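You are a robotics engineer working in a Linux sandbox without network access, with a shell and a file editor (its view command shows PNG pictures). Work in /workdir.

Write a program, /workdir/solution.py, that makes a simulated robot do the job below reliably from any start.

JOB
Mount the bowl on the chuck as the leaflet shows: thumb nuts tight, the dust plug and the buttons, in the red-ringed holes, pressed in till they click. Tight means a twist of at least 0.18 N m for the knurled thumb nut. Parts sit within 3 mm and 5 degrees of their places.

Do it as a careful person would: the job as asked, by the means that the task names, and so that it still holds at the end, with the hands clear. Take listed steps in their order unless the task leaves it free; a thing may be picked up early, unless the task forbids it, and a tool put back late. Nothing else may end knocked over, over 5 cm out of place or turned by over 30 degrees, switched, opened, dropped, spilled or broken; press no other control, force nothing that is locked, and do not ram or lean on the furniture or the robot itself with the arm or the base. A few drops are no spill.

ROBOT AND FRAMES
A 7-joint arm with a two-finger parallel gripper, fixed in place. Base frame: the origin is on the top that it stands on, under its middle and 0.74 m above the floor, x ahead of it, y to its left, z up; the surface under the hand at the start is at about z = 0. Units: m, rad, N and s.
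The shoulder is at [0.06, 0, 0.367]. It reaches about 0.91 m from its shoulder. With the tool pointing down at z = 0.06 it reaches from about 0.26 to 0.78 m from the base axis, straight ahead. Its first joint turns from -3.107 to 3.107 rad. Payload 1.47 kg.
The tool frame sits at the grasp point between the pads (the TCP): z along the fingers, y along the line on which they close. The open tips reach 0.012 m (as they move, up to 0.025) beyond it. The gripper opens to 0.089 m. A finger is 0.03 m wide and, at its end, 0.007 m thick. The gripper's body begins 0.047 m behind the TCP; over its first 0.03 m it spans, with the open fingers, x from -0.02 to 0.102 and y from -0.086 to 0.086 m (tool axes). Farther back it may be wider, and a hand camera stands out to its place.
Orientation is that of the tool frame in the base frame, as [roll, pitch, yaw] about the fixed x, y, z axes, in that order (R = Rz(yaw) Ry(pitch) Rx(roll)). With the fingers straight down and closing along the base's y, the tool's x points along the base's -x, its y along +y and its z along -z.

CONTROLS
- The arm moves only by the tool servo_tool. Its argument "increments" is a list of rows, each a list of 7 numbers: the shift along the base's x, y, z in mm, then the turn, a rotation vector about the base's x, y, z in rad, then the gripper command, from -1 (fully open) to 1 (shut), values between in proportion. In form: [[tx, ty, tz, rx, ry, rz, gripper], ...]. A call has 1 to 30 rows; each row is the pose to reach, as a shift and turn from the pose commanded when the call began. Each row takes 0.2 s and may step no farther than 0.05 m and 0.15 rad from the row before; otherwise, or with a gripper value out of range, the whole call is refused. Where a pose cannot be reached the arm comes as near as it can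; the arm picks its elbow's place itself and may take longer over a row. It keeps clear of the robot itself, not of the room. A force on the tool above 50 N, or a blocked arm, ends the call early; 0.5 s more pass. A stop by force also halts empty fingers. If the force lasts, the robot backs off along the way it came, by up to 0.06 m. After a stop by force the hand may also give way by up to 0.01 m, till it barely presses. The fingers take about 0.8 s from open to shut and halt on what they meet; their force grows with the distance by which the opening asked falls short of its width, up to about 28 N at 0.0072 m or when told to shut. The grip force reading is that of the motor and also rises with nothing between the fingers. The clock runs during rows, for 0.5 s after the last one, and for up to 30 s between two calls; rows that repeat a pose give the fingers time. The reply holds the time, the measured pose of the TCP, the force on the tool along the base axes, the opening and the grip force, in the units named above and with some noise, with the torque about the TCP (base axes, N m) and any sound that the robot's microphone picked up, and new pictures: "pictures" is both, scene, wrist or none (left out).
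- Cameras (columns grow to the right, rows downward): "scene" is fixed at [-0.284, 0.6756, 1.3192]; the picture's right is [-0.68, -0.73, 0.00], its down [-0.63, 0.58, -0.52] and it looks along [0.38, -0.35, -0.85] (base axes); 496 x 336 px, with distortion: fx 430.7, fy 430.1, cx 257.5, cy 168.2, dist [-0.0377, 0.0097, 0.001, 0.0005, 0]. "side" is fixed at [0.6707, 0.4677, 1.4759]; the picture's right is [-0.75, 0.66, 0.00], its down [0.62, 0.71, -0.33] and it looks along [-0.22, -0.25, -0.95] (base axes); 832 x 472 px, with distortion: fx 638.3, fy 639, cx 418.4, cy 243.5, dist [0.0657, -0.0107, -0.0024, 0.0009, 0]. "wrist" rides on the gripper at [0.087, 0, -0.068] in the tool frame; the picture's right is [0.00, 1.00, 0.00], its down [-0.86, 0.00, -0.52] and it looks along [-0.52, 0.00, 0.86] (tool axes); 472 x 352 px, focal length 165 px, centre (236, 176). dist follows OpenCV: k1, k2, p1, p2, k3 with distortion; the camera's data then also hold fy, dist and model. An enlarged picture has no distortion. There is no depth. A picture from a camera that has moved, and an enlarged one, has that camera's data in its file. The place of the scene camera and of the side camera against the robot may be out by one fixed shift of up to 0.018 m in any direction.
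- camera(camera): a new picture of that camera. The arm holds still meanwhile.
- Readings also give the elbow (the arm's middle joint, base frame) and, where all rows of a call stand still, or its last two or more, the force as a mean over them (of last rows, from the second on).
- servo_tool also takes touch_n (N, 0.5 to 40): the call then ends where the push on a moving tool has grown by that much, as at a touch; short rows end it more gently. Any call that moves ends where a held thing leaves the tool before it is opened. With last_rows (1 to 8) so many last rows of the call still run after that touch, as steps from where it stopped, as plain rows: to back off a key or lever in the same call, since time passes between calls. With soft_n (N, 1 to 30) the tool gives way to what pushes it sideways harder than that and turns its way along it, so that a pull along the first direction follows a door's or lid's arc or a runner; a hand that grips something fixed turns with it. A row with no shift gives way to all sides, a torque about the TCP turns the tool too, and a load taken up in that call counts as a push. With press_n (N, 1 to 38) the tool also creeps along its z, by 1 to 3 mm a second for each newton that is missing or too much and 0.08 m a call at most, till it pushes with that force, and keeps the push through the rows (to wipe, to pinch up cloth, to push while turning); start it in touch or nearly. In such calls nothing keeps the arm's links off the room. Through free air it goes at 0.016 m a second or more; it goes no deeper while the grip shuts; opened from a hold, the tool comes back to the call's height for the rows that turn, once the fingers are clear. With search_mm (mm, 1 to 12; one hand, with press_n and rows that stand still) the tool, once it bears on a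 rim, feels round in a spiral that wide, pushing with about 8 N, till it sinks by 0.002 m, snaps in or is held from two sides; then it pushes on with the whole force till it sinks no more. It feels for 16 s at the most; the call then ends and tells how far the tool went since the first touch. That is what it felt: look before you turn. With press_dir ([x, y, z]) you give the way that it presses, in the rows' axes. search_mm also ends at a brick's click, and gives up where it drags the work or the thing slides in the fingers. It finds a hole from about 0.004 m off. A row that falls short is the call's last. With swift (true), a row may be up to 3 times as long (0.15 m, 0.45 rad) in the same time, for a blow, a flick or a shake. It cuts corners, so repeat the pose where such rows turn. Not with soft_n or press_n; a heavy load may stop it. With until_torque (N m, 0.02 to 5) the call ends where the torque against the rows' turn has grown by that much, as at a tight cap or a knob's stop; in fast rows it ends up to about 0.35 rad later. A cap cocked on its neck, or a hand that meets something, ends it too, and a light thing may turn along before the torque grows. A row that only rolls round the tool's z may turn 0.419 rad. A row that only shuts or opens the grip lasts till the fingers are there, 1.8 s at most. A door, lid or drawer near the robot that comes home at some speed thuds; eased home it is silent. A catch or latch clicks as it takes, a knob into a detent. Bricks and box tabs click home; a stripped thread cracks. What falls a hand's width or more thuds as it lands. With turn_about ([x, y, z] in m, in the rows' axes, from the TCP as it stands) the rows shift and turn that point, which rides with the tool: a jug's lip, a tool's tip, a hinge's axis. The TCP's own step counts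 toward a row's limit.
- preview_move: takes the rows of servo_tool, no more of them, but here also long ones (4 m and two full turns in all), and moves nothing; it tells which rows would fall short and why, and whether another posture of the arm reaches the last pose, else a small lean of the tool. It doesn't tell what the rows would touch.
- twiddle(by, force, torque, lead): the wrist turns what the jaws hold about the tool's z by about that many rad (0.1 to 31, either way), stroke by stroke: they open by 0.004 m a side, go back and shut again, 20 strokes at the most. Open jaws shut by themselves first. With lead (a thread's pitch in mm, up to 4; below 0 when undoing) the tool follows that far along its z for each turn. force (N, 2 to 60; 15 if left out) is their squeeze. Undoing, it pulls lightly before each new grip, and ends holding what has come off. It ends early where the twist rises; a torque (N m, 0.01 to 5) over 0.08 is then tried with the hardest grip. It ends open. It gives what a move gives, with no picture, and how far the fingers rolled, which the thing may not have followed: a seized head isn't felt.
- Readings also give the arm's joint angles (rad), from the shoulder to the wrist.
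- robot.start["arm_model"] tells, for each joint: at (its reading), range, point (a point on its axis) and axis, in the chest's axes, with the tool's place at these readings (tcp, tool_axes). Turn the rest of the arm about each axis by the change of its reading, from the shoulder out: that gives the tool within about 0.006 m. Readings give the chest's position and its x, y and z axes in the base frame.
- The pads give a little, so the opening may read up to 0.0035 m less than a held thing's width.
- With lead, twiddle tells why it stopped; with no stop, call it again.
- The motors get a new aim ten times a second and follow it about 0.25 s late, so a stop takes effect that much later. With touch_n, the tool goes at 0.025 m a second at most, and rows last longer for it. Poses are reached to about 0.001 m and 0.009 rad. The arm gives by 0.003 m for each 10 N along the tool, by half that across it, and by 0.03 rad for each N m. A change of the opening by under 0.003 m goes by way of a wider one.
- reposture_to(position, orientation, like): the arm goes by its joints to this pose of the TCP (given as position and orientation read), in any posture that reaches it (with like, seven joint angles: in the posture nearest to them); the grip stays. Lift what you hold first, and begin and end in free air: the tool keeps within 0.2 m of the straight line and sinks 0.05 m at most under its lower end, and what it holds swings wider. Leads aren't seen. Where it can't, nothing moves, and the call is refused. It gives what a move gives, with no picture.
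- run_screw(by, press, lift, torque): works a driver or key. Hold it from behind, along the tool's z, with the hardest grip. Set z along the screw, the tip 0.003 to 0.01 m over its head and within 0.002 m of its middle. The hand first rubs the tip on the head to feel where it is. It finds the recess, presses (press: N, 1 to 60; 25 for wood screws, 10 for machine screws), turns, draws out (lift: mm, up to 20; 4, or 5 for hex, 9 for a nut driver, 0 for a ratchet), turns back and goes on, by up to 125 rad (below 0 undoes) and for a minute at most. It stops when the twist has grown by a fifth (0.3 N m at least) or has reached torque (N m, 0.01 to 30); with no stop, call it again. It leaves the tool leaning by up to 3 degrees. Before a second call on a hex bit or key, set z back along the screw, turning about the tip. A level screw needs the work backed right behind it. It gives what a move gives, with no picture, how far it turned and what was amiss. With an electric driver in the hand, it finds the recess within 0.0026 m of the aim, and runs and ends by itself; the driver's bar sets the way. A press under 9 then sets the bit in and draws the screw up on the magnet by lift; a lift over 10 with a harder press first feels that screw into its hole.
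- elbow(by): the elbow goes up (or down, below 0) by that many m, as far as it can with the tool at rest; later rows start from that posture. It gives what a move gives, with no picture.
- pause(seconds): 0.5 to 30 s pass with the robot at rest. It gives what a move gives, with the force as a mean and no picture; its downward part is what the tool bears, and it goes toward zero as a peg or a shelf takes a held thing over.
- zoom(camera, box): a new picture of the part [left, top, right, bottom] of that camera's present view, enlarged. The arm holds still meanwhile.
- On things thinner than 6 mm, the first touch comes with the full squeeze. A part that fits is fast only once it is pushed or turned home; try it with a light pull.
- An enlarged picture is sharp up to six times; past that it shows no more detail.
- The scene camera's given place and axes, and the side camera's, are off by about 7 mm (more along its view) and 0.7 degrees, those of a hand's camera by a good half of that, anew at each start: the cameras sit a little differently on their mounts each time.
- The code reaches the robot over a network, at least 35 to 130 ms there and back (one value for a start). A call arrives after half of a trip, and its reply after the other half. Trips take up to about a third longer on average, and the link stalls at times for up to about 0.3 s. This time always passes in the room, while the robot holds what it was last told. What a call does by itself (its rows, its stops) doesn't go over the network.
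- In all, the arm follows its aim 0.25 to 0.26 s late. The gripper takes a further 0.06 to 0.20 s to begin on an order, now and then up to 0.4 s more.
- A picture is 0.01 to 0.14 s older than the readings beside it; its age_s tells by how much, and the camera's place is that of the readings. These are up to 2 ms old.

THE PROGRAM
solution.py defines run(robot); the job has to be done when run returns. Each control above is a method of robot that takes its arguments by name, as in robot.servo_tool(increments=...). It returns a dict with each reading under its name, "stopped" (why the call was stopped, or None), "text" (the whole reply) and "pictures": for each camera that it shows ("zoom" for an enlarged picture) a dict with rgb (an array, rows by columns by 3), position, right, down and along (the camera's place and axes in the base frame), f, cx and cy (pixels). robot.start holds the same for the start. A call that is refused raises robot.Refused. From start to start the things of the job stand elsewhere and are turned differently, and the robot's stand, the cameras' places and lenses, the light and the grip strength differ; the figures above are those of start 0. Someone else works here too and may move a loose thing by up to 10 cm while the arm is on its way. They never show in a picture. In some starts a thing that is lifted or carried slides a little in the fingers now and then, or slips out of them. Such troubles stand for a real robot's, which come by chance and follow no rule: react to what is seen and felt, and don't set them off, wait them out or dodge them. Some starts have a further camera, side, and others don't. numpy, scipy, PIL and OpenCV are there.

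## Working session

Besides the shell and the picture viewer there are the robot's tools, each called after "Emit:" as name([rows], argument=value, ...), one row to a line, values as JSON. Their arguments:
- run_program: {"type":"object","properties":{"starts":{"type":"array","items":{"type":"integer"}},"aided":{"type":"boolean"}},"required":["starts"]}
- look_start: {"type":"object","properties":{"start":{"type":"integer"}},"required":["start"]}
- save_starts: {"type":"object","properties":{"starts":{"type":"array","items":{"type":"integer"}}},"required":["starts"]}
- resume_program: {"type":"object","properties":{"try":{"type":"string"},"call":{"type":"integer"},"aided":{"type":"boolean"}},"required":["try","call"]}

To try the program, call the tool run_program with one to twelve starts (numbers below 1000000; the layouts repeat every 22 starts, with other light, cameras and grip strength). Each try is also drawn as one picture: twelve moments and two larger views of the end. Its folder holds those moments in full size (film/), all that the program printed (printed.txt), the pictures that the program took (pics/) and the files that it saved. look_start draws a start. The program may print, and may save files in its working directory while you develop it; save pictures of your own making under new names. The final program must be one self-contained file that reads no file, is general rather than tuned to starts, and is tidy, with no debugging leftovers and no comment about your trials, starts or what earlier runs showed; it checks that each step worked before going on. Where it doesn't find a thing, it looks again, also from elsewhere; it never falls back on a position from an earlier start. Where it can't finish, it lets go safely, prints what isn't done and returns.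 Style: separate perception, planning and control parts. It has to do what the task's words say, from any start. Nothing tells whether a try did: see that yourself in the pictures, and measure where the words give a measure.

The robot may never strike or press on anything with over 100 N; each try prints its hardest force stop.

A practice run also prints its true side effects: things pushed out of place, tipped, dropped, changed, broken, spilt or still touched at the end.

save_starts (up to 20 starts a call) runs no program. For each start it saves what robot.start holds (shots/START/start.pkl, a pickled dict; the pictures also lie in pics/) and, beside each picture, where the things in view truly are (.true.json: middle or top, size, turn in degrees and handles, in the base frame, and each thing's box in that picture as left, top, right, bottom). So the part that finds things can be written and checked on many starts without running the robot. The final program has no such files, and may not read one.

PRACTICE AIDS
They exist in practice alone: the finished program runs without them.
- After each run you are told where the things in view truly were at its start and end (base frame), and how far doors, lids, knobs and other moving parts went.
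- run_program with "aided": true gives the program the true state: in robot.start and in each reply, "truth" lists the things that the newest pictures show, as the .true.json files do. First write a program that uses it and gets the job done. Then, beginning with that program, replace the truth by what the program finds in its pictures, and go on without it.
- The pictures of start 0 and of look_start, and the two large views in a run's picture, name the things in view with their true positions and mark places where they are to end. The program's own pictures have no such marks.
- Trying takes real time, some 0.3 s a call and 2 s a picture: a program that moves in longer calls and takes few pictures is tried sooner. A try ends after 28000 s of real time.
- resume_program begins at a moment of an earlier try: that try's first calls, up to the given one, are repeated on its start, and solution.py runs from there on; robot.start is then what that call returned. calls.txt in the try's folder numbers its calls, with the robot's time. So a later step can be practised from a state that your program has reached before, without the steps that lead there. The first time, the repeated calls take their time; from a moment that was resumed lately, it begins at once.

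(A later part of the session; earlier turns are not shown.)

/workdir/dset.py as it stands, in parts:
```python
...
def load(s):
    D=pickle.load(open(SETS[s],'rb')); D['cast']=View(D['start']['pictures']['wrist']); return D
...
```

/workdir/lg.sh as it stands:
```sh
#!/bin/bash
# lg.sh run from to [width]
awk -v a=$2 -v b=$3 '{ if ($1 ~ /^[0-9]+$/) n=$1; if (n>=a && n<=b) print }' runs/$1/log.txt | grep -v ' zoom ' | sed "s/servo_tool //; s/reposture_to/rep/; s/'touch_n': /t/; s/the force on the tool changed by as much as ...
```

Emit:
run_program(starts=[0,6,11,12,16,1,3,9,13,15], aided=true)

```text
start 0: the program ran to its end; ended at 1801 s after 739 calls; force stops 0; side effects: none; picture: runs/032_start0/film.png
truly, at the start (base frame, m): bowl jaw middle [0.204, 0.254, 0.005], turned -17.0 degrees; bowl jaw middle [0.185, 0.52, 0.005], turned 105.0 degrees; bowl jaw middle [0.435, 0.308, 0.005], turned 25.0 degrees; bowl jaw middle [0.383, 0.496, 0.005], turned 95.0 degrees; upturned cherry bowl middle [0.497, -0.313, 0.035], turned -35.0 degrees; red dust plug middle [-0.014, -0.23, 0.02], turned 70.0 degrees; knurled thumb nut middle [0.478, 0.127, 0.009], turned -75.0 degrees; rubber button middle [0.337, -0.069, 0.015], turned -163.0 degrees; rubber button middle [0.506, 0.011, 0.015], turned -42.0 degrees; knurled thumb nut middle [0.53, 0.07, 0.009], turned -31.0 degrees; rubber button middle [0.205, -0.433, 0.015], turned 33.0 degrees; knurled thumb nut middle [0.491, -0.064, 0.009], turned -159.0 degrees; rubber button middle [0.145, -0.051, 0.015], turned 46.0 degrees; rubber button middle [0.407, -0.122, 0.015], turned -85.0 degrees; knurled thumb nut middle [0.557, 0.006, 0.009], turned 42.0 degrees; rubber button middle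 [0.159, -0.22, 0.015], turned -168.0 degrees
truly, at the end (base frame, m): bowl jaw middle [0.399, 0.07, 0.093], turned -90.0 degrees; bowl jaw middle [0.33, 0.001, 0.093], turned 180.0 degrees; bowl jaw middle [0.328, 0.139, 0.093], turned 2.0 degrees; bowl jaw middle [0.261, 0.069, 0.093], turned 91.0 degrees; upturned cherry bowl middle [0.497, -0.313, 0.035], turned -35.0 degrees; red dust plug middle [0.33, 0.07, 0.088], turned -170.0 degrees; knurled thumb nut middle [0.376, 0.07, 0.107], turned -109.0 degrees; rubber button middle [0.412, 0.036, 0.104], turned -73.0 degrees; rubber button middle [0.412, 0.104, 0.104], turned -27.0 degrees; knurled thumb nut middle [0.33, 0.116, 0.107], turned -98.0 degrees; rubber button middle [0.248, 0.035, 0.104], turned 66.0 degrees; rubber button middle [0.296, -0.012, 0.104], turned 108.0 degrees; knurled thumb nut middle [0.284, 0.07, 0.107], turned 109.0 degrees; rubber button middle [0.145, -0.051, 0.015], turned 46.0 degrees; rubber button middle [0.362, 0.153, 0.104], turned -40.0 degrees; knurled thumb nut middle [0.33, 0.024, 0.107], turned -53.0 degrees
[173] setback: the jaw is not in the fingers jaw upright [0.3826 0.4961]
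[192] setback: the jaw is not in the fingers jaw upright [0.384  0.4962]
[468] setback: the button cannot be reached button upright [ 0.1446 -0.051 ]
[549] not seen button
[583] setback: the button cannot be reached button upright [ 0.1445 -0.0508]
[594] setback: the button cannot be reached button upright [ 0.1441 -0.0513]
[604] setback: the button cannot be reached button upright [ 0.1443 -0.0506]
[614] setback: the button cannot be reached button upright [ 0.1442 -0.051 ]
[738] STUCK a button could not be mounted ['button (1)', 'bowl (1)']
calls 739 real 1697s cpu 129s

start 6: the program ran to its end; ended at 1498 s after 521 calls; force stops 0; side effects: none; picture: runs/032_start6/film.png
truly, at the start (base frame, m): bowl jaw middle [0.158, 0.303, 0.005], turned 38.0 degrees; bowl jaw middle [0.185, 0.538, 0.005], turned -18.0 degrees; bowl jaw middle [0.39, 0.382, 0.005], turned 176.0 degrees; bowl jaw middle [0.381, 0.571, 0.005], turned -55.0 degrees; upturned cherry bowl middle [0.407, -0.17, 0.035], turned -88.0 degrees; red dust plug middle [0.511, 0.261, 0.02], turned -161.0 degrees; knurled thumb nut middle [0.151, 0.033, 0.009], turned -172.0 degrees; rubber button middle [0.074, -0.26, 0.015], turned 128.0 degrees; rubber button middle [0.534, -0.003, 0.015], turned -70.0 degrees; knurled thumb nut middle [0.459, 0.234, 0.009], turned 21.0 degrees; rubber button middle [0.346, -0.028, 0.015], turned -131.0 degrees; rubber button middle [0.311, -0.297, 0.015], turned 89.0 degrees; knurled thumb nut middle [0.417, 0.051, 0.009], turned -71.0 degrees; rubber button middle [0.358, -0.312, 0.015], turned 6.0 degrees; rubber button middle [0.533, -0.183, 0.015], turned -18.0 degrees; knurled thumb nut middle [0.643, 0.022, 0.009], turned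 -48.0 degrees
truly, at the end (base frame, m): bowl jaw middle [0.33, 0.239, 0.093], turned 0.0 degrees; bowl jaw middle [0.261, 0.17, 0.093], turned 90.0 degrees; bowl jaw middle [0.399, 0.17, 0.093], turned -90.0 degrees; bowl jaw middle [0.33, 0.101, 0.093], turned -180.0 degrees; upturned cherry bowl middle [0.407, -0.17, 0.035], turned -88.0 degrees; red dust plug middle [0.33, 0.17, 0.088], turned -147.0 degrees; knurled thumb nut middle [0.15, 0.036, 0.009], turned -169.0 degrees; rubber button middle [0.074, -0.26, 0.015], turned 128.0 degrees; rubber button middle [0.534, -0.003, 0.015], turned -70.0 degrees; knurled thumb nut middle [0.284, 0.17, 0.107], turned -64.0 degrees; rubber button middle [0.346, -0.028, 0.015], turned -131.0 degrees; rubber button middle [0.311, -0.297, 0.015], turned 89.0 degrees; knurled thumb nut middle [0.33, 0.216, 0.107], turned -88.0 degrees; rubber button middle [0.358, -0.312, 0.015], turned 6.0 degrees; rubber button middle [0.533, -0.183, 0.015], turned -18.0 degrees; knurled thumb nut middle [0.376, 0.17, 0.107], turned 41.0 degrees
[265] setback: the thumb nut cannot be reached thumb nut upright [0.1501 0.0325]
[345] setback: the thumb nut is not where it was thumb nut lying [0.0584 0.4389]
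[386] setback: the thumb nut cannot be reached thumb nut upright [0.1494 0.0364]
[399] setback: the thumb nut cannot be reached thumb nut upright [0.1496 0.0361]
[407] setback: the thumb nut cannot be reached thumb nut upright [0.1496 0.0363]
[415] setback: the thumb nut cannot be reached thumb nut upright [0.1495 0.0363]
[423] setback: the thumb nut cannot be reached thumb nut upright [0.1495 0.0361]
[431] setback: the thumb nut cannot be reached thumb nut upright [0.1495 0.0366]
[513] STUCK a thumb nut could not be mounted ['thumb nut (1)', 'button (8)', 'bowl (1)']
calls 513 real 1346s cpu 84s

start 11: the program ran to its end; ended at 2977 s after 736 calls; force stops 0; side effects: bj jaw3 is still touched; picture: runs/032_start11/film.png
truly, at the start (base frame, m): bowl jaw middle [0.006, 0.318, 0.005], turned 66.0 degrees; bowl jaw middle [-0.126, 0.41, 0.005], turned -135.0 degrees; bowl jaw middle [0.16, 0.414, 0.005], turned 146.0 degrees; bowl jaw middle [0.008, 0.573, 0.005], turned -44.0 degrees; upturned cherry bowl middle [0.649, 0.125, 0.035], turned -176.0 degrees; red dust plug middle [0.39, 0.261, 0.02], turned -75.0 degrees; knurled thumb nut middle [0.411, 0.184, 0.009], turned 51.0 degrees; rubber button middle [0.58, -0.243, 0.015], turned -146.0 degrees; rubber button middle [0.495, 0.176, 0.015], turned 113.0 degrees; knurled thumb nut middle [0.481, 0.291, 0.009], turned -15.0 degrees; rubber button middle [0.376, -0.202, 0.015], turned -136.0 degrees; rubber button middle [0.545, -0.175, 0.015], turned 51.0 degrees; knurled thumb nut middle [0.511, -0.003, 0.009], turned -94.0 degrees; rubber button middle [0.15, -0.052, 0.015], turned -52.0 degrees; rubber button middle [0.521, -0.268, 0.015], turned -101.0 degrees; knurled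 thumb nut middle [0.618, -0.079, 0.009], turned -177.0 degrees
truly, at the end (base frame, m): bowl jaw middle [0.304, 0.26, 0.093], turned -46.0 degrees; bowl jaw middle [0.206, 0.261, 0.093], turned 45.0 degrees; bowl jaw middle [0.304, 0.163, 0.093], turned -135.0 degrees; bowl jaw middle [0.205, 0.164, 0.093], turned 133.0 degrees; upturned cherry bowl middle [0.255, 0.212, 0.133], turned -101.0 degrees; red dust plug middle [0.255, 0.212, 0.088], turned -74.0 degrees; rubber button middle [0.219, 0.131, 0.104], turned -161.0 degrees; rubber button middle [0.337, 0.178, 0.104], turned 119.0 degrees; knurled thumb nut middle [0.287, 0.245, 0.107], turned 61.0 degrees; rubber button middle [0.289, 0.294, 0.104], turned -46.0 degrees; rubber button middle [0.22, 0.295, 0.104], turned 147.0 degrees; rubber button middle [0.337, 0.245, 0.104], turned -98.0 degrees; rubber button middle [0.172, 0.18, 0.104], turned 94.0 degrees; knurled thumb nut middle [0.222, 0.18, 0.107], turned -54.0 degrees; rubber button middle [0.288, 0.13, 0.104], turned 84.0 degrees; rubber button middle [0.172, 0.247, 0.104], turned 144.0 degrees
[59] setback: the thumb nut is not in the fingers thumb nut upright [0.4113 0.1834]
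[574] setback: the button is not where it was button upright [ 0.3632 -0.2078]
[679] not seen button
[708] not seen button
[733] done
calls 734 real 3784s cpu 96s

start 12: the program ran to its end; ended at 2325 s after 877 calls; force stops 0; side effects: bj jaw0 is still touched; picture: runs/032_start12/film.png
truly, at the start (base frame, m): bowl jaw middle [0.078, 0.278, 0.005], turned 45.0 degrees; bowl jaw middle [0.202, 0.458, 0.005], turned 54.0 degrees; bowl jaw middle [0.078, 0.606, 0.005], turned -34.0 degrees; upturned cherry bowl middle [0.658, -0.027, 0.035], turned -108.0 degrees; red dust plug middle [0.363, -0.189, 0.02], turned -12.0 degrees; knurled thumb nut middle [0.209, 0.083, 0.009], turned 71.0 degrees; rubber button middle [0.156, 0.016, 0.015], turned 129.0 degrees; rubber button middle [0.586, -0.211, 0.015], turned -23.0 degrees; knurled thumb nut middle [0.482, 0.157, 0.009], turned -100.0 degrees; rubber button middle [0.423, 0.032, 0.015], turned 60.0 degrees; rubber button middle [0.312, 0.053, 0.009], turned 49.0 degrees; knurled thumb nut middle [0.372, 0.081, 0.009], turned -3.0 degrees; rubber button middle [0.47, 0.315, 0.015], turned -127.0 degrees; rubber button middle [0.507, -0.226, 0.015], turned -105.0 degrees; knurled thumb nut middle [0.52, 0.075, 0.009], turned 106.0 degrees; rubber button middle [0.39, 0.255, 0.015], turned 178.0 degrees
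truly, at the end (base frame, m): bowl jaw middle [0.205, 0.164, 0.093], turned 133.0 degrees; bowl jaw middle [0.303, 0.261, 0.093], turned -45.0 degrees; bowl jaw middle [0.304, 0.164, 0.093], turned -134.0 degrees; bowl jaw middle [0.206, 0.261, 0.093], turned 45.0 degrees; upturned cherry bowl middle [0.251, 0.213, 0.133], turned -146.0 degrees; red dust plug middle [0.254, 0.212, 0.088], turned 108.0 degrees; knurled thumb nut middle [0.222, 0.18, 0.107], turned -132.0 degrees; rubber button middle [0.337, 0.179, 0.104], turned -123.0 degrees; rubber button middle [0.219, 0.131, 0.104], turned -39.0 degrees; knurled thumb nut middle [0.287, 0.245, 0.107], turned 137.0 degrees; rubber button middle [0.288, 0.294, 0.104], turned 106.0 degrees; rubber button middle [0.172, 0.18, 0.104], turned 127.0 degrees; knurled thumb nut middle [0.287, 0.18, 0.107], turned -107.0 degrees; rubber button middle [0.337, 0.246, 0.105], turned -123.0 degrees; rubber button middle [0.172, 0.247, 0.104], turned 16.0 degrees; knurled thumb nut middle [0.222, 0.245, 0.107], turned 74.0 degrees
[152] setback: the jaw cannot be brought over its seat jaw upright [0.0781 0.2777]
[703] not seen button
[731] not seen button
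[757] not seen bowl
[760] not seen bowl
[762] not seen bowl
[764] not seen bowl
[764] setback: the bowl is not on its seat bowl upright [ 0.6583 -0.0271]
[871] STUCK no further bowl was found ['bowl (1)']
calls 872 real 3369s cpu 152s

start 16: the program ran to its end; ended at 1285 s after 893 calls; force stops 0; side effects: none; picture: runs/032_start16/film.png
truly, at the start (base frame, m): bowl jaw middle [0.242, 0.182, 0.005], turned -12.0 degrees; bowl jaw middle [0.14, 0.374, 0.005], turned -126.0 degrees; bowl jaw middle [0.41, 0.165, 0.005], turned 80.0 degrees; bowl jaw middle [0.39, 0.377, 0.005], turned -68.0 degrees; upturned cherry bowl middle [0.38, -0.331, 0.035], turned -4.0 degrees; red dust plug middle [0.5, -0.066, 0.02], turned -2.0 degrees; knurled thumb nut middle [0.068, -0.262, 0.009], turned -47.0 degrees; rubber button middle [0.262, -0.188, 0.015], turned 98.0 degrees; rubber button middle [0.283, -0.493, 0.015], turned -29.0 degrees; knurled thumb nut middle [0.509, -0.127, 0.009], turned 134.0 degrees; rubber button middle [0.003, -0.363, 0.015], turned 82.0 degrees; rubber button middle [0.222, -0.54, 0.015], turned -15.0 degrees; knurled thumb nut middle [0.575, -0.305, 0.009], turned -112.0 degrees; rubber button middle [0.082, -0.448, 0.015], turned 143.0 degrees; rubber button middle [0.133, -0.138, 0.015], turned -68.0 degrees; knurled thumb nut middle [0.421, 0.034, 0.009], turned -165.0 degrees
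truly, at the end (base frame, m): bowl jaw middle [0.349, -0.031, 0.093], turned -92.0 degrees; bowl jaw middle [0.14, 0.38, 0.005], turned -37.0 degrees; bowl jaw middle [0.28, 0.039, 0.093], turned 0.0 degrees; bowl jaw middle [0.339, 0.3, 0.005], turned -68.0 degrees; upturned cherry bowl middle [0.38, -0.331, 0.035], turned -4.0 degrees; red dust plug middle [0.28, -0.03, 0.088], turned 103.0 degrees; knurled thumb nut middle [0.068, -0.262, 0.009], turned -47.0 degrees; rubber button middle [0.262, -0.188, 0.015], turned 98.0 degrees; rubber button middle [0.283, -0.493, 0.015], turned -29.0 degrees; knurled thumb nut middle [0.509, -0.127, 0.009], turned 134.0 degrees; rubber button middle [0.003, -0.363, 0.015], turned 82.0 degrees; rubber button middle [0.222, -0.54, 0.015], turned -15.0 degrees; knurled thumb nut middle [0.575, -0.305, 0.009], turned -112.0 degrees; rubber button middle [0.082, -0.448, 0.015], turned 143.0 degrees; rubber button middle [-0.02, -0.48, 0.015], turned 88.0 degrees; knurled thumb nut middle [-0.02, 0.44, 0.009], turned -80.0 degrees
[224] setback: the jaw cannot be brought over its seat jaw upright [0.3902 0.377 ]
[262] setback: the jaw cannot be brought over its seat jaw upright [0.1397 0.3743]
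[300] setback: the jaw cannot be brought over its seat jaw upright [0.3408 0.2595]
[345] setback: the jaw cannot be brought over its seat jaw upright [0.2599 0.4805]
[387] setback: the jaw cannot be brought over its seat jaw upright [0.3    0.2589]
[430] setback: the jaw cannot be brought over its seat jaw upright [0.1196 0.3598]
[473] setback: the jaw cannot be brought over its seat jaw upright [0.3391 0.2601]
[515] setback: the jaw cannot be brought over its seat jaw upright [0.2405 0.4813]
[839] STUCK a jaw could not be mounted ['jaw (2)', 'thumb nut (4)', 'button (8)', 'bowl (1)']
calls 840 real 1491s cpu 84s

start 1: the program ran to its end; ended at 1268 s after 751 calls; force stops 0; side effects: none; picture: runs/032_start1/film.png
truly, at the start (base frame, m): bowl jaw middle [0.224, 0.166, 0.005], turned 123.0 degrees; bowl jaw middle [0.333, 0.393, 0.005], turned -84.0 degrees; bowl jaw middle [0.438, 0.159, 0.005], turned -71.0 degrees; bowl jaw middle [0.486, 0.36, 0.005], turned -1.0 degrees; upturned cherry bowl middle [0.433, -0.341, 0.035], turned -98.0 degrees; red dust plug middle [0.399, -0.202, 0.02], turned -26.0 degrees; knurled thumb nut middle [0.624, -0.31, 0.009], turned -10.0 degrees; rubber button middle [0.458, -0.15, 0.015], turned -125.0 degrees; rubber button middle [0.087, -0.511, 0.015], turned -81.0 degrees; knurled thumb nut middle [0.464, -0.015, 0.009], turned 164.0 degrees; rubber button middle [0.075, -0.324, 0.015], turned 10.0 degrees; rubber button middle [0.305, -0.333, 0.015], turned 102.0 degrees; knurled thumb nut middle [0.355, -0.567, 0.009], turned -19.0 degrees; rubber button middle [0.506, -0.207, 0.015], turned -59.0 degrees; rubber button middle [0.552, -0.283, 0.015], turned 148.0 degrees; knurled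 thumb nut middle [0.582, -0.212, 0.009], turned 21.0 degrees
truly, at the end (base frame, m): bowl jaw middle [0.399, -0.079, 0.093], turned -89.0 degrees; bowl jaw middle [0.261, -0.08, 0.093], turned 90.0 degrees; bowl jaw middle [0.329, -0.149, 0.093], turned 180.0 degrees; bowl jaw middle [0.331, -0.011, 0.093], turned 0.0 degrees; upturned cherry bowl middle [0.433, -0.341, 0.035], turned -98.0 degrees; red dust plug middle [0.33, -0.08, 0.088], turned 34.0 degrees; knurled thumb nut middle [0.624, -0.31, 0.009], turned -10.0 degrees; rubber button middle [0.413, -0.113, 0.105], turned -126.0 degrees; rubber button middle [0.087, -0.511, 0.015], turned -81.0 degrees; knurled thumb nut middle [0.33, -0.126, 0.107], turned -11.0 degrees; rubber button middle [0.075, -0.324, 0.015], turned 10.0 degrees; rubber button middle [0.305, -0.333, 0.015], turned 102.0 degrees; knurled thumb nut middle [0.355, -0.567, 0.009], turned -19.0 degrees; rubber button middle [0.482, 0.124, 0.009], turned -20.0 degrees; rubber button middle [0.552, -0.283, 0.015], turned 148.0 degrees; knurled thumb nut middle [0.582, -0.212, 0.009], turned 21.0 degrees
[112] setback: the jaw is not in the fingers jaw upright [0.2243 0.1656]
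[133] setback: the jaw is not in the fingers jaw upright [0.2154 0.1629]
[379] setback: the button is not in the fingers button upright [ 0.5069 -0.207 ]
[401] setback: the button is not in the fingers button lying [ 0.5123 -0.0384]
[597] setback: the button is not in the fingers button lying [0.4804 0.1203]
[750] STUCK a button could not be mounted ['thumb nut (3)', 'button (6)', 'bowl (1)']
calls 751 real 1169s cpu 89s

start 3: the program ran to its end; ended at 1036 s after 574 calls; force stops 0; side effects: none; picture: runs/032_start3/film.png
truly, at the start (base frame, m): bowl jaw middle [0.124, 0.266, 0.005], turned -33.0 degrees; bowl jaw middle [0.157, 0.489, 0.005], turned -171.0 degrees; bowl jaw middle [0.395, 0.338, 0.005], turned 30.0 degrees; bowl jaw middle [0.462, 0.566, 0.005], turned 128.0 degrees; upturned cherry bowl middle [0.535, -0.318, 0.035], turned -5.0 degrees; red dust plug middle [0.402, -0.126, 0.02], turned 25.0 degrees; knurled thumb nut middle [0.35, -0.272, 0.009], turned 42.0 degrees; rubber button middle [0.334, -0.357, 0.015], turned -179.0 degrees; knurled thumb nut middle [0.536, -0.013, 0.009], turned -108.0 degrees; rubber button middle [0.294, -0.417, 0.015], turned 134.0 degrees; rubber button middle [0.493, -0.145, 0.015], turned 124.0 degrees; knurled thumb nut middle [0.411, -0.268, 0.009], turned -133.0 degrees; rubber button middle [0.486, 0.06, 0.015], turned 127.0 degrees; knurled thumb nut middle [0.614, -0.156, 0.009], turned 139.0 degrees; rubber button middle [0.37, -0.362, 0.015], turned 77.0 degrees; peg board middle [0.235, -0.23, 0.009], turned -90.0 degrees
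truly, at the end (base frame, m): bowl jaw middle [0.33, 0.139, 0.093], turned -1.0 degrees; bowl jaw middle [0.261, 0.07, 0.093], turned 90.0 degrees; bowl jaw middle [0.399, 0.069, 0.093], turned -92.0 degrees; bowl jaw middle [0.329, 0.001, 0.093], turned 180.0 degrees; upturned cherry bowl middle [0.535, -0.318, 0.035], turned -5.0 degrees; red dust plug middle [0.33, 0.07, 0.088], turned 40.0 degrees; knurled thumb nut middle [0.765, -0.035, 0.013], turned -1.0 degrees; rubber button middle [0.47, 0.235, 0.009], turned -166.0 degrees; rubber button middle [0.248, 0.104, 0.104], turned -85.0 degrees; knurled thumb nut middle [0.376, 0.07, 0.107], turned -26.0 degrees; rubber button middle [0.293, 0.018, 0.031], turned 108.0 degrees; rubber button middle [0.364, 0.152, 0.104], turned 169.0 degrees; knurled thumb nut middle [0.19, 0.078, 0.009], turned -121.0 degrees; rubber button middle [0.364, 0.041, 0.095], turned -97.0 degrees; rubber button middle [0.411, 0.034, 0.104], turned 127.0 degrees; knurled thumb nut middle [0.369, 0.071, 0.125], turned 131.0 degrees
[302] not seen button
[571] done
calls 572 real 1013s cpu 78s

start 9: the program ran to its end; ended at 1282 s after 726 calls; force stops 0; side effects: none; picture: runs/032_start9/film.png
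truly, at the start (base frame, m): bowl jaw middle [0.248, 0.172, 0.005], turned 8.0 degrees; bowl jaw middle [0.182, 0.315, 0.005], turned -172.0 degrees; bowl jaw middle [0.442, 0.118, 0.005], turned 62.0 degrees; bowl jaw middle [0.438, 0.304, 0.005], turned -30.0 degrees; upturned cherry bowl middle [0.524, -0.518, 0.035], turned 75.0 degrees; red dust plug middle [0.512, -0.183, 0.02], turned 163.0 degrees; knurled thumb nut middle [0.135, -0.407, 0.009], turned -112.0 degrees; rubber button middle [0.019, -0.481, 0.015], turned 175.0 degrees; rubber button middle [0.202, -0.583, 0.015], turned 126.0 degrees; knurled thumb nut middle [0.52, -0.079, 0.009], turned 98.0 degrees; rubber button middle [0.129, -0.554, 0.015], turned 32.0 degrees; rubber button middle [0.132, -0.228, 0.015], turned 167.0 degrees; knurled thumb nut middle [0.496, -0.389, 0.009], turned 115.0 degrees; rubber button middle [0.562, -0.291, 0.015], turned -91.0 degrees; rubber button middle [0.317, -0.224, 0.009], turned 175.0 degrees; knurled thumb nut middle [0.59, -0.223, 0.009], turned -31.0 degrees
truly, at the end (base frame, m): bowl jaw middle [0.329, -0.149, 0.093], turned 179.0 degrees; bowl jaw middle [0.399, -0.08, 0.093], turned -90.0 degrees; bowl jaw middle [0.331, -0.011, 0.093], turned -1.0 degrees; bowl jaw middle [0.261, -0.081, 0.093], turned 91.0 degrees; upturned cherry bowl middle [0.524, -0.518, 0.035], turned 75.0 degrees; red dust plug middle [0.33, -0.08, 0.088], turned 149.0 degrees; knurled thumb nut middle [0.282, -0.03, 0.085], turned 59.0 degrees; rubber button middle [0.24, -0.199, 0.015], turned -102.0 degrees; rubber button middle [0.426, -0.099, 0.113], turned -174.0 degrees; knurled thumb nut middle [0.33, -0.126, 0.107], turned 63.0 degrees; rubber button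 middle [0.278, -0.205, 0.015], turned 83.0 degrees; rubber button middle [0.364, 0.002, 0.104], turned -118.0 degrees; knurled thumb nut middle [0.258, -0.046, 0.107], turned -80.0 degrees; rubber button middle [0.411, 0.074, 0.009], turned 28.0 degrees; rubber button middle [0.295, -0.161, 0.104], turned 38.0 degrees; knurled thumb nut middle [0.441, -0.048, 0.107], turned 28.0 degrees
[78] setback: the fingers could not get round the jaw jaw upright [0.4421 0.118 ]
[119] setback: the jaw cannot be reached jaw upright [0.4789 0.1714]
[136] setback: the jaw cannot be reached jaw upright [0.4384 0.3033]
[444] setback: the thumb nut is not in the fingers thumb nut upright [ 0.5896 -0.2235]
[450] setback: the thumb nut is not where it was thumb nut upright [ 0.5533 -0.1922]
[722] done
calls 723 real 1213s cpu 100s

start 13: the program ran to its end; ended at 1364 s after 750 calls; force stops 0; side effects: none; picture: runs/032_start13/film.png
truly, at the start (base frame, m): bowl jaw middle [0.19, 0.21, 0.005], turned 2.0 degrees; bowl jaw middle [0.208, 0.517, 0.005], turned -146.0 degrees; bowl jaw middle [0.391, 0.311, 0.005], turned -2.0 degrees; bowl jaw middle [0.42, 0.526, 0.005], turned 54.0 degrees; upturned cherry bowl middle [0.507, -0.343, 0.035], turned 7.0 degrees; red dust plug middle [0.444, -0.125, 0.02], turned -139.0 degrees; knurled thumb nut middle [0.425, -0.073, 0.009], turned -44.0 degrees; rubber button middle [0.266, -0.12, 0.015], turned -87.0 degrees; rubber button middle [0.221, -0.393, 0.015], turned -132.0 degrees; knurled thumb nut middle [0.469, 0.004, 0.009], turned 97.0 degrees; rubber button middle [0.377, -0.174, 0.015], turned 168.0 degrees; rubber button middle [0.157, -0.381, 0.015], turned -5.0 degrees; knurled thumb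 nut middle [0.532, 0.048, 0.009], turned 105.0 degrees; rubber button middle [0.456, -0.189, 0.015], turned -84.0 degrees; rubber button middle [0.26, -0.231, 0.015], turned -116.0 degrees; knurled thumb nut middle [0.459, 0.117, 0.009], turned 61.0 degrees
truly, at the end (base frame, m): bowl jaw middle [0.399, 0.07, 0.093], turned -91.0 degrees; bowl jaw middle [0.261, 0.069, 0.093], turned 91.0 degrees; bowl jaw middle [0.33, 0.139, 0.093], turned 1.0 degrees; bowl jaw middle [0.329, 0.001, 0.093], turned 179.0 degrees; upturned cherry bowl middle [0.507, -0.343, 0.035], turned 7.0 degrees; red dust plug middle [0.33, 0.07, 0.088], turned -64.0 degrees; knurled thumb nut middle [0.349, 0.004, 0.107], turned -27.0 degrees; rubber button middle [0.363, 0.153, 0.104], turned -26.0 degrees; rubber button middle [0.203, 0.174, 0.009], turned 2.0 degrees; knurled thumb nut middle [0.325, 0.167, 0.107], turned 93.0 degrees; rubber button middle [0.248, 0.102, 0.104], turned -131.0 degrees; rubber button middle [0.157, -0.381, 0.015], turned -5.0 degrees; knurled thumb nut middle [0.753, 0.003, 0.013], turned -2.0 degrees; rubber button middle [0.464, -0.105, 0.015], turned -139.0 degrees; knurled thumb nut middle [0.376, 0.07, 0.107], turned -102.0 degrees; rubber button middle [0.156, -0.418, 0.015], turned -129.0 degrees
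[390] not seen button
[747] done
calls 748 real 1286s cpu 94s

start 15: the program ran to its end; ended at 1535 s after 903 calls; force stops 0; side effects: none; picture: runs/032_start15/film.png
truly, at the start (base frame, m): bowl jaw middle [0.287, 0.179, 0.005], turned -36.0 degrees; bowl jaw middle [0.251, 0.46, 0.005], turned -67.0 degrees; bowl jaw middle [0.466, 0.159, 0.005], turned -111.0 degrees; bowl jaw middle [0.45, 0.43, 0.005], turned 95.0 degrees; upturned cherry bowl middle [0.567, -0.402, 0.035], turned -5.0 degrees; red dust plug middle [0.363, -0.523, 0.02], turned -74.0 degrees; knurled thumb nut middle [0.525, -0.154, 0.009], turned 66.0 degrees; rubber button middle [0.265, -0.523, 0.015], turned 146.0 degrees; rubber button middle [0.451, -0.173, 0.015], turned 161.0 degrees; knurled thumb nut middle [0.364, -0.401, 0.009], turned 94.0 degrees; rubber button middle [0.359, -0.16, 0.015], turned -52.0 degrees; rubber button middle [0.411, -0.32, 0.015], turned -68.0 degrees; knurled thumb nut middle [0.423, -0.379, 0.009], turned -98.0 degrees; rubber button middle [0.459, 0.01, 0.015], turned -99.0 degrees; rubber button middle [0.481, -0.055, 0.015], turned 24.0 degrees; knurled thumb nut middle [0.563, -0.098, 0.009], turned 15.0 degrees
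truly, at the end (base frame, m): bowl jaw middle [0.399, -0.03, 0.093], turned -90.0 degrees; bowl jaw middle [0.261, -0.03, 0.093], turned 90.0 degrees; bowl jaw middle [0.33, -0.099, 0.093], turned 180.0 degrees; bowl jaw middle [0.33, 0.039, 0.093], turned 1.0 degrees; upturned cherry bowl middle [0.567, -0.402, 0.035], turned -5.0 degrees; red dust plug middle [0.33, -0.03, 0.088], turned -15.0 degrees; knurled thumb nut middle [0.33, -0.076, 0.107], turned 122.0 degrees; rubber button middle [0.259, 0.005, 0.107], turned -173.0 degrees; rubber button middle [0.363, 0.053, 0.104], turned -169.0 degrees; knurled thumb nut middle [0.244, -0.031, 0.107], turned 35.0 degrees; rubber button middle [0.296, -0.112, 0.104], turned -115.0 degrees; rubber button middle [0.324, -0.132, 0.107], turned -28.0 degrees; knurled thumb nut middle [0.458, -0.197, 0.009], turned 113.0 degrees; rubber button middle [0.459, 0.01, 0.015], turned -99.0 degrees; rubber button middle [0.413, -0.063, 0.104], turned 10.0 degrees; knurled thumb nut middle [0.303, -0.031, 0.107], turned 125.0 degrees
[67] setback: the fingers did not close on the dust plug as they should dust plug upright [ 0.363  -0.5231]
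[112] setback: the jaw is not in the fingers jaw upright [0.2866 0.179 ]
[279] setback: the fingers could not get round the button button upright [0.4586 0.0094]
[504] setback: the thumb nut is not in the fingers thumb nut upright [ 0.4231 -0.3793]
[764] setback: the thumb nut is not in the fingers thumb nut lying [ 0.4596 -0.2205]
[900] done
calls 901 real 1405s cpu 114s
```

View /workdir/runs/032_start11/film.png

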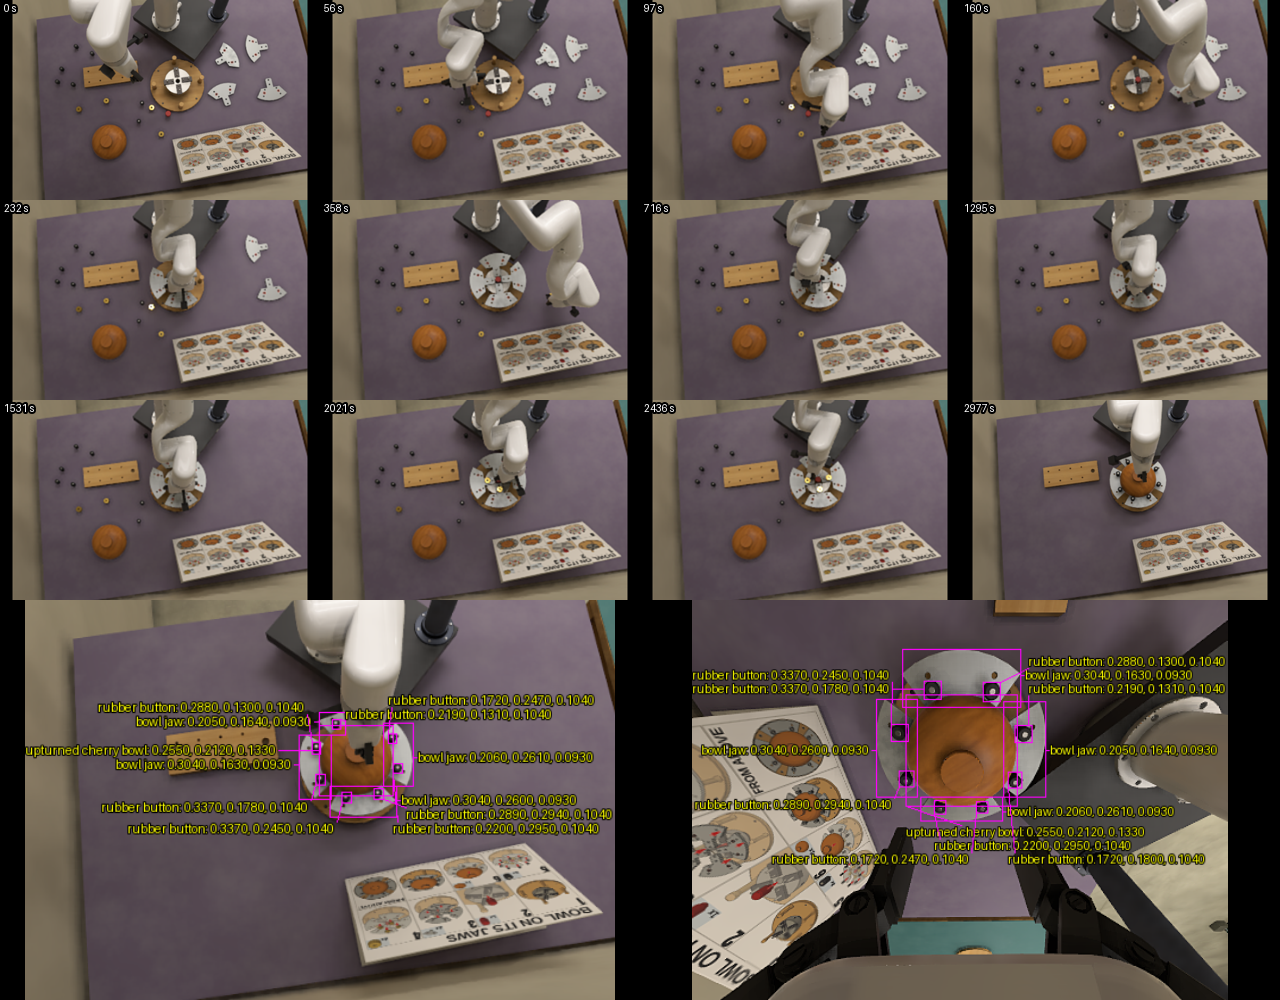

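```bash
cd /workdir && ls runs/032_start11 runs/032_start11/film; ./lg.sh 032_start11 722 740 170; echo ---; ./lg.sh 032_start12 742 765 190; grep -h "rings" runs/032_start12/log.txt | tail -4
```

```text
runs/032_start11:
calls.txt
data.pkl
film
film.png
log.txt
pics
printed.txt
solution.py

runs/032_start11/film:
00_0s.png
01_56s.png
02_97s.png
03_160s.png
04_232s.png
05_358s.png
06_716s.png
07_1295s.png
08_1531s.png
09_2021s.png
10_2436s.png
11_2977s.png
722 2954s (1,[0.0,0.0,-5.0],-0.48,{t5}) -> [0.649,0.125,0.123] F [0.2,0.5,-0.9] w 66.3 g0  
723 2957s (8,[0.0,0.0,-40.0],-0.48,{t4}) -> [0.6483,0.125,0.0827] F [-0.4,0.0,-0.1] w 66.3 g0  
724 2958s (2,[0.0,0.0,0.0],1.0) -> [0.6486,0.1246,0.0834] F [-0.06,0.13,0.27] w 49.6 g22  
725 2961s (8,[0.0,0.0,40.0],1.0) -> [0.6483,0.1252,0.1229] F [-0.3,-0.6,-1.3] w 49.6 g22  
726 2962s (6,[0.0,0.0,60.5],1.0) -> [0.6484,0.1253,0.1833] F [0.1,0.6,-1.6] w 49.6 g22  
== fit bowl upright [0.2545 0.2123]
727 2965s rep [ 0.83 -0.49 -0.    2.8  -0.    0.83  1.61] -> [0.2546,0.2117,0.229] F [0.2,-0.4,-1.0] w 49.6 g22  
   way: ends seated cost 0.6 tilt -0.00 open 16 goal [0.2552 0.2119 0.1814]
729 2966s (4,[0.0,0.0,-19.5],1.0,{t4}) -> [0.2554,0.2122,0.2091] F [0.2,-0.3,-1.5] w 49.6 g21  
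730 2973s (30,[0.0,0.0,-29.1],1.0,{t3}) -> [0.2553,0.2119,0.1813] F [-0.2,-0.3,-0.5] w 49.6 g22 row 30: the force on the tool changed by as much as was asked; t 
   insert bowl True calls 2 off [ 0.1 -0.  -0.1]
731 2974s (1,[0.0,0.0,0.0],-0.48) -> [0.2553,0.2118,0.1813] F [-0.07,-0.34,-0.07] w 65.4 g0  
732 2976s (6,[0.0,0.0,45.1],-0.48) -> [0.2553,0.2116,0.2274] F [0.6,0.3,-0.2] w 65.4 g0  
!! done
734 2977s (4,[0.0,0.0,72.6],-0.48) -> [0.255,0.2121,0.2997] F [-0.1,-0.8,1.1] w 65.4 g0  
---
742 2115s rep [-0.05  0.68  0.    1.67  0.    0.79 -2.4 ] -> [0.6583,-0.0275,0.1283] F [0.0,-0.8,0.1] w 66.2 g0  
   way: ends seated cost 0.1 tilt 0.00 open 16 goal [ 0.6583 -0.0271  0.0832]
745 2116s (1,[0.0,-0.0,-5.0],-0.48,{t5}) -> [0.6581,-0.0274,0.1229] F [0.3,-0.3,-0.2] w 66.2 g0  
746 2118s (9,[0.0,0.0,-40.0],-0.48,{t4}) -> [0.6574,-0.0271,0.0825] F [0.5,-0.5,0.9] w 66.2 g0  
747 2120s (2,[0.0,0.0,0.0],1.0) -> [0.6576,-0.0271,0.0827] F [-0.11,-0.09,0.11] w 49.2 g26  
748 2123s (9,[0.0,0.0,40.0],1.0) -> [0.6583,-0.0264,0.1225] F [0.2,0.3,-1.7] w 49.2 g25  
749 2124s (6,[0.0,0.0,60.5],1.0) -> [0.6572,-0.0263,0.1843] F [-0.7,-0.5,-1.2] w 49.2 g26  
== fit bowl upright [0.2545 0.2127]
750 2128s rep [ 0.83 -0.49  0.    2.81 -0.    0.83 -0.74] -> [0.2542,0.2131,0.2278] F [-0.1,0.3,-0.7] w 49.2 g26  
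   way: ends seated cost 0.7 tilt -0.00 open 16 goal [0.254  0.2132 0.1807]
752 2130s (4,[0.0,0.0,-19.5],1.0,{t4}) -> [0.2545,0.2135,0.2091] F [-1.1,-0.3,-2.1] w 49.2 g26  
753 2133s (30,[0.0,0.0,-29.1],1.0,{t3}) -> [0.2545,0.2143,0.1977] F [-0.4,0.1,-1.8] w 49.2 g26 row 14: the force on the tool changed by as much as was asked; t 
754 2151s (5,[0.0,0.0,0.0],1.0,{'press_n': 8,'search_mm': 4}) -> [0.2501,0.2143,0.1777] F [0.08,-1.16,6.12] w 49.2 g26  {'the tool went since the first touch': [-0.0044,-0.0005,-0.0028]}
   insert bowl True calls 3 off [-3.9  1.1 -3. ]
755 2153s (1,[0.0,0.0,0.0],-0.48) -> [0.2501,0.2141,0.1776] F [0.2,0.14,0.36] w 66.0 g0  
756 2155s (7,[0.0,0.0,48.0],-0.48) -> [0.2495,0.2166,0.2226] F [0.1,0.0,0.3] w 66.0 g0  
!! not seen bowl
758 2157s rep [ 0.55 -0.66  0.    2.74  0.    1.06 -1.55] -> [0.2954,0.1429,0.283] F [0.3,-0.5,0.6] w 66.0 g0  
759 2158s (1,[0.0,0.0,0.0],-1.0) -> [0.2955,0.1432,0.283] F [0.17,0.01,-0.1] w 88.8 g0  
!! not seen bowl
761 2164s rep [ 0.78 -0.59  0.    2.78  0.    0.95  2.03] -> [0.2606,0.1965,0.2562] F [-0.4,0.6,-0.2] w 88.8 g0  
!! not seen bowl
763 2166s rep [ 0.79 -0.5   0.    2.72  0.    0.92  0.79] -> [0.273,0.2128,0.2565] F [-0.2,0.6,-0.2] w 88.8 g0  
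!! not seen bowl
!! setback: the bowl is not on its seat bowl upright [ 0.6583 -0.0271]
765 2169s rep [0.01 0.31 0.   1.97 0.   0.87 0.43] -> [0.5859,0.006,0.2212] F [0.3,0.2,0.6] w 88.8 g0  
   rings [array([0.7, 1.2]), array([-0.3,  1.1])]
   rings [array([-0.5,  0.2]), array([-0.6,  0.1])]
   rings [array([-0.3, -0.4]), array([-0.2, -0.4])]
   rings [array([-1.7, -1.4]), array([ 0.4, -1.4])]
```

```bash
cd /workdir && for r in 027_start10 027_start11 027_start12 032_start11 032_start12; do echo $r; grep -h "== fit dust" runs/$r/log.txt | head -1; grep -h "== fit jaw\|rings\|insert jaw" runs/$r/log.txt | head -22 | cut -c1-120; done; python - <<'E'
import glob,json
for s in range(22):
    fs=glob.glob(f'/workdir/shots/{s}/pics/*.true.json')
    out=set()
    for f in fs:
        d=json.load(open(f)); d=d if isinstance(d,list) else d.get('things',d)
        for t in d:
            if 'chuck' in t['name']: out.add((t['name'],tuple(t.get('centre',t.get('top',[]))),t.get('turn')))
    print(s,out)
E
```

```text
027_start10
== fit dust plug upright [0.23   0.3299]
== fit jaw upright [0.23   0.2609]
   insert jaw True calls 3 off [-1.7  0.   0.1]
   rings [array([-0.2,  0.8]), array([-0.8,  0.6])]
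== fit jaw upright [0.299  0.3299]
   insert jaw True calls 3 off [-1.   0.8 -1. ]
   rings [array([0.5, 1.9]), array([-0.9,  1.6])]
== fit jaw upright [0.23   0.3989]
   insert jaw True calls 3 off [-0.  -0.1  0.2]
   rings [array([-1., -0.]), array([-1. , -0.3])]
== fit jaw upright [0.161  0.3299]
   insert jaw True calls 3 off [ 0.2 -0.4  0.3]
   rings [array([-1.1,  0.4]), array([-1.4,  0.1])]
   rings [array([-0.2,  0.7]), array([-0.7,  0.4])]
   rings [array([0.4, 1.8]), array([-1.1,  1.6])]
   rings [None, array([-0.6, -0.3])]
   rings [array([-1. , -0.2]), array([-0.9, -0.5])]
   rings [array([-1.1,  0.5]), array([-1.4,  0.2])]
027_start11
== fit dust plug upright [0.2544 0.2122]
== fit jaw upright [0.3032 0.1634]
   insert jaw True calls 3 off [-0.7  0.8 -2.1]
   rings [array([-1.7, -1.3]), array([ 0.2, -1.7])]
== fit jaw upright [0.3033 0.2609]
   insert jaw True calls 3 off [-0.3  0.1  0.5]
   rings [array([-0.8, -0.2]), array([-0.8, -0.6])]
== fit jaw upright [0.2057 0.261 ]
   insert jaw True calls 3 off [ 0.8 -0.7  0.1]
   rings [array([-0.9, -0.3]), array([-0.7, -0.7])]
== fit jaw upright [0.2056 0.1634]
   insert jaw True calls 3 off [ 0.9 -0.2  2.3]
   rings [array([-1.2, -0.6]), array([ 0.2, -1. ])]
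027_start12
== fit dust plug upright [0.2546 0.2122]
== fit jaw upright [0.3033 0.1633]
   insert jaw True calls 3 off [-0.5  1.2 -0.8]
   rings [array([-1.7, -1. ]), array([ 0.2, -1.6])]
== fit jaw upright [0.3034 0.2609]
   insert jaw True calls 3 off [ 0.4 -1.2 -0. ]
   rings [array([0.1, 0.4]), array([ 0.1, -0.1])]
== fit jaw upright [0.2058 0.261 ]
   insert jaw False calls 1 off [-1.2  0.2 46.1]
   insert jaw False calls 1 off [-0.3 -0.6 45.2]
== fit jaw upright [0.2058 0.261 ]
   insert jaw True calls 3 off [ 0.  -0.1 -0.2]
   rings [array([-0.3,  0.6]), array([-0.1, -0. ])]
== fit jaw upright [0.2058 0.1634]
   insert jaw True calls 3 off [ 0.7 -0.3  2.6]
   rings [array([-1. , -0.6]), array([ 0.1, -1.5])]
   rings [array([-1.6, -1. ]), array([ 0.2, -1.6])]
   rings [array([-0.1,  0.4]), array([-0.3, -0.2])]
   rings [array([-0.2,  0.6]), array([0., 0.])]
   rings [array([-1.8, -1.4]), array([ 0.3, -2.1])]
032_start11
== fit dust plug upright [0.2545 0.2122]
== fit jaw upright [0.3032 0.1634]
   insert jaw True calls 3 off [ 0.7 -0.5 -0.1]
   rings [array([-0.1, -0.4]), array([-0.2, -0.5])]
== fit jaw upright [0.3033 0.261 ]
   insert jaw True calls 3 off [-0.4 -0.8 -2.1]
   rings [array([-1.5, -1.2]), array([-0.1, -1.4])]
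== fit jaw upright [0.2057 0.261 ]
   insert jaw True calls 3 off [-0.2  0.5  0.3]
   rings [array([-0.2, -0.7]), array([-0.1, -0.9])]
== fit jaw upright [0.2057 0.1634]
   insert jaw True calls 3 off [1.5 0.5 2.3]
   rings [array([-1.8, -1. ]), array([-0.3, -1.2])]
   rings [array([-0.3, -0.4]), array([-0.5, -0.5])]
   rings [array([-1.6, -1.3]), array([-0.2, -1.5])]
   rings [array([-0.5, -0.4]), array([-0.5, -0.6])]
   rings [array([-2.4, -1.5]), array([-0.2, -1.6])]
032_start12
== fit dust plug upright [0.2544 0.2122]
== fit jaw upright [0.3032 0.1634]
== fit jaw upright [0.3032 0.1634]
   insert jaw True calls 3 off [ 0.2 -0.8  0.1]
   rings [array([0.7, 1.1]), array([-0.3,  1. ])]
== fit jaw upright [0.3032 0.261 ]
   insert jaw True calls 3 off [-0.5 -0.9 -0.2]
   rings [array([-0.7,  0.5]), None]
   rings [array([-0.6, -0. ]), array([-0.6, -0.1])]
== fit jaw upright [0.2056 0.261 ]
   insert jaw True calls 3 off [0.8 0.6 0.5]
   rings [array([-0.5, -0.4]), array([-0.5, -0.4])]
== fit jaw upright [0.2056 0.1634]
   insert jaw True calls 3 off [0.9 0.1 2.8]
   rings [array([-0.8, -0.2]), array([ 0.2, -0.5])]
   rings [array([0.7, 1.2]), array([-0.3,  1.1])]
   rings [array([-0.5,  0.2]), array([-0.6,  0.1])]
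   rings [array([-0.3, -0.4]), array([-0.2, -0.4])]
   rings [array([-1.7, -1.4]), array([ 0.4, -1.4])]
0 set()
1 set()
2 set()
3 set()
4 set()
5 set()
6 set()
7 set()
8 set()
9 set()
10 set()
11 set()
12 set()
13 set()
14 set()
15 set()
16 set()
17 set()
18 set()
19 set()
20 set()
21 set()
```

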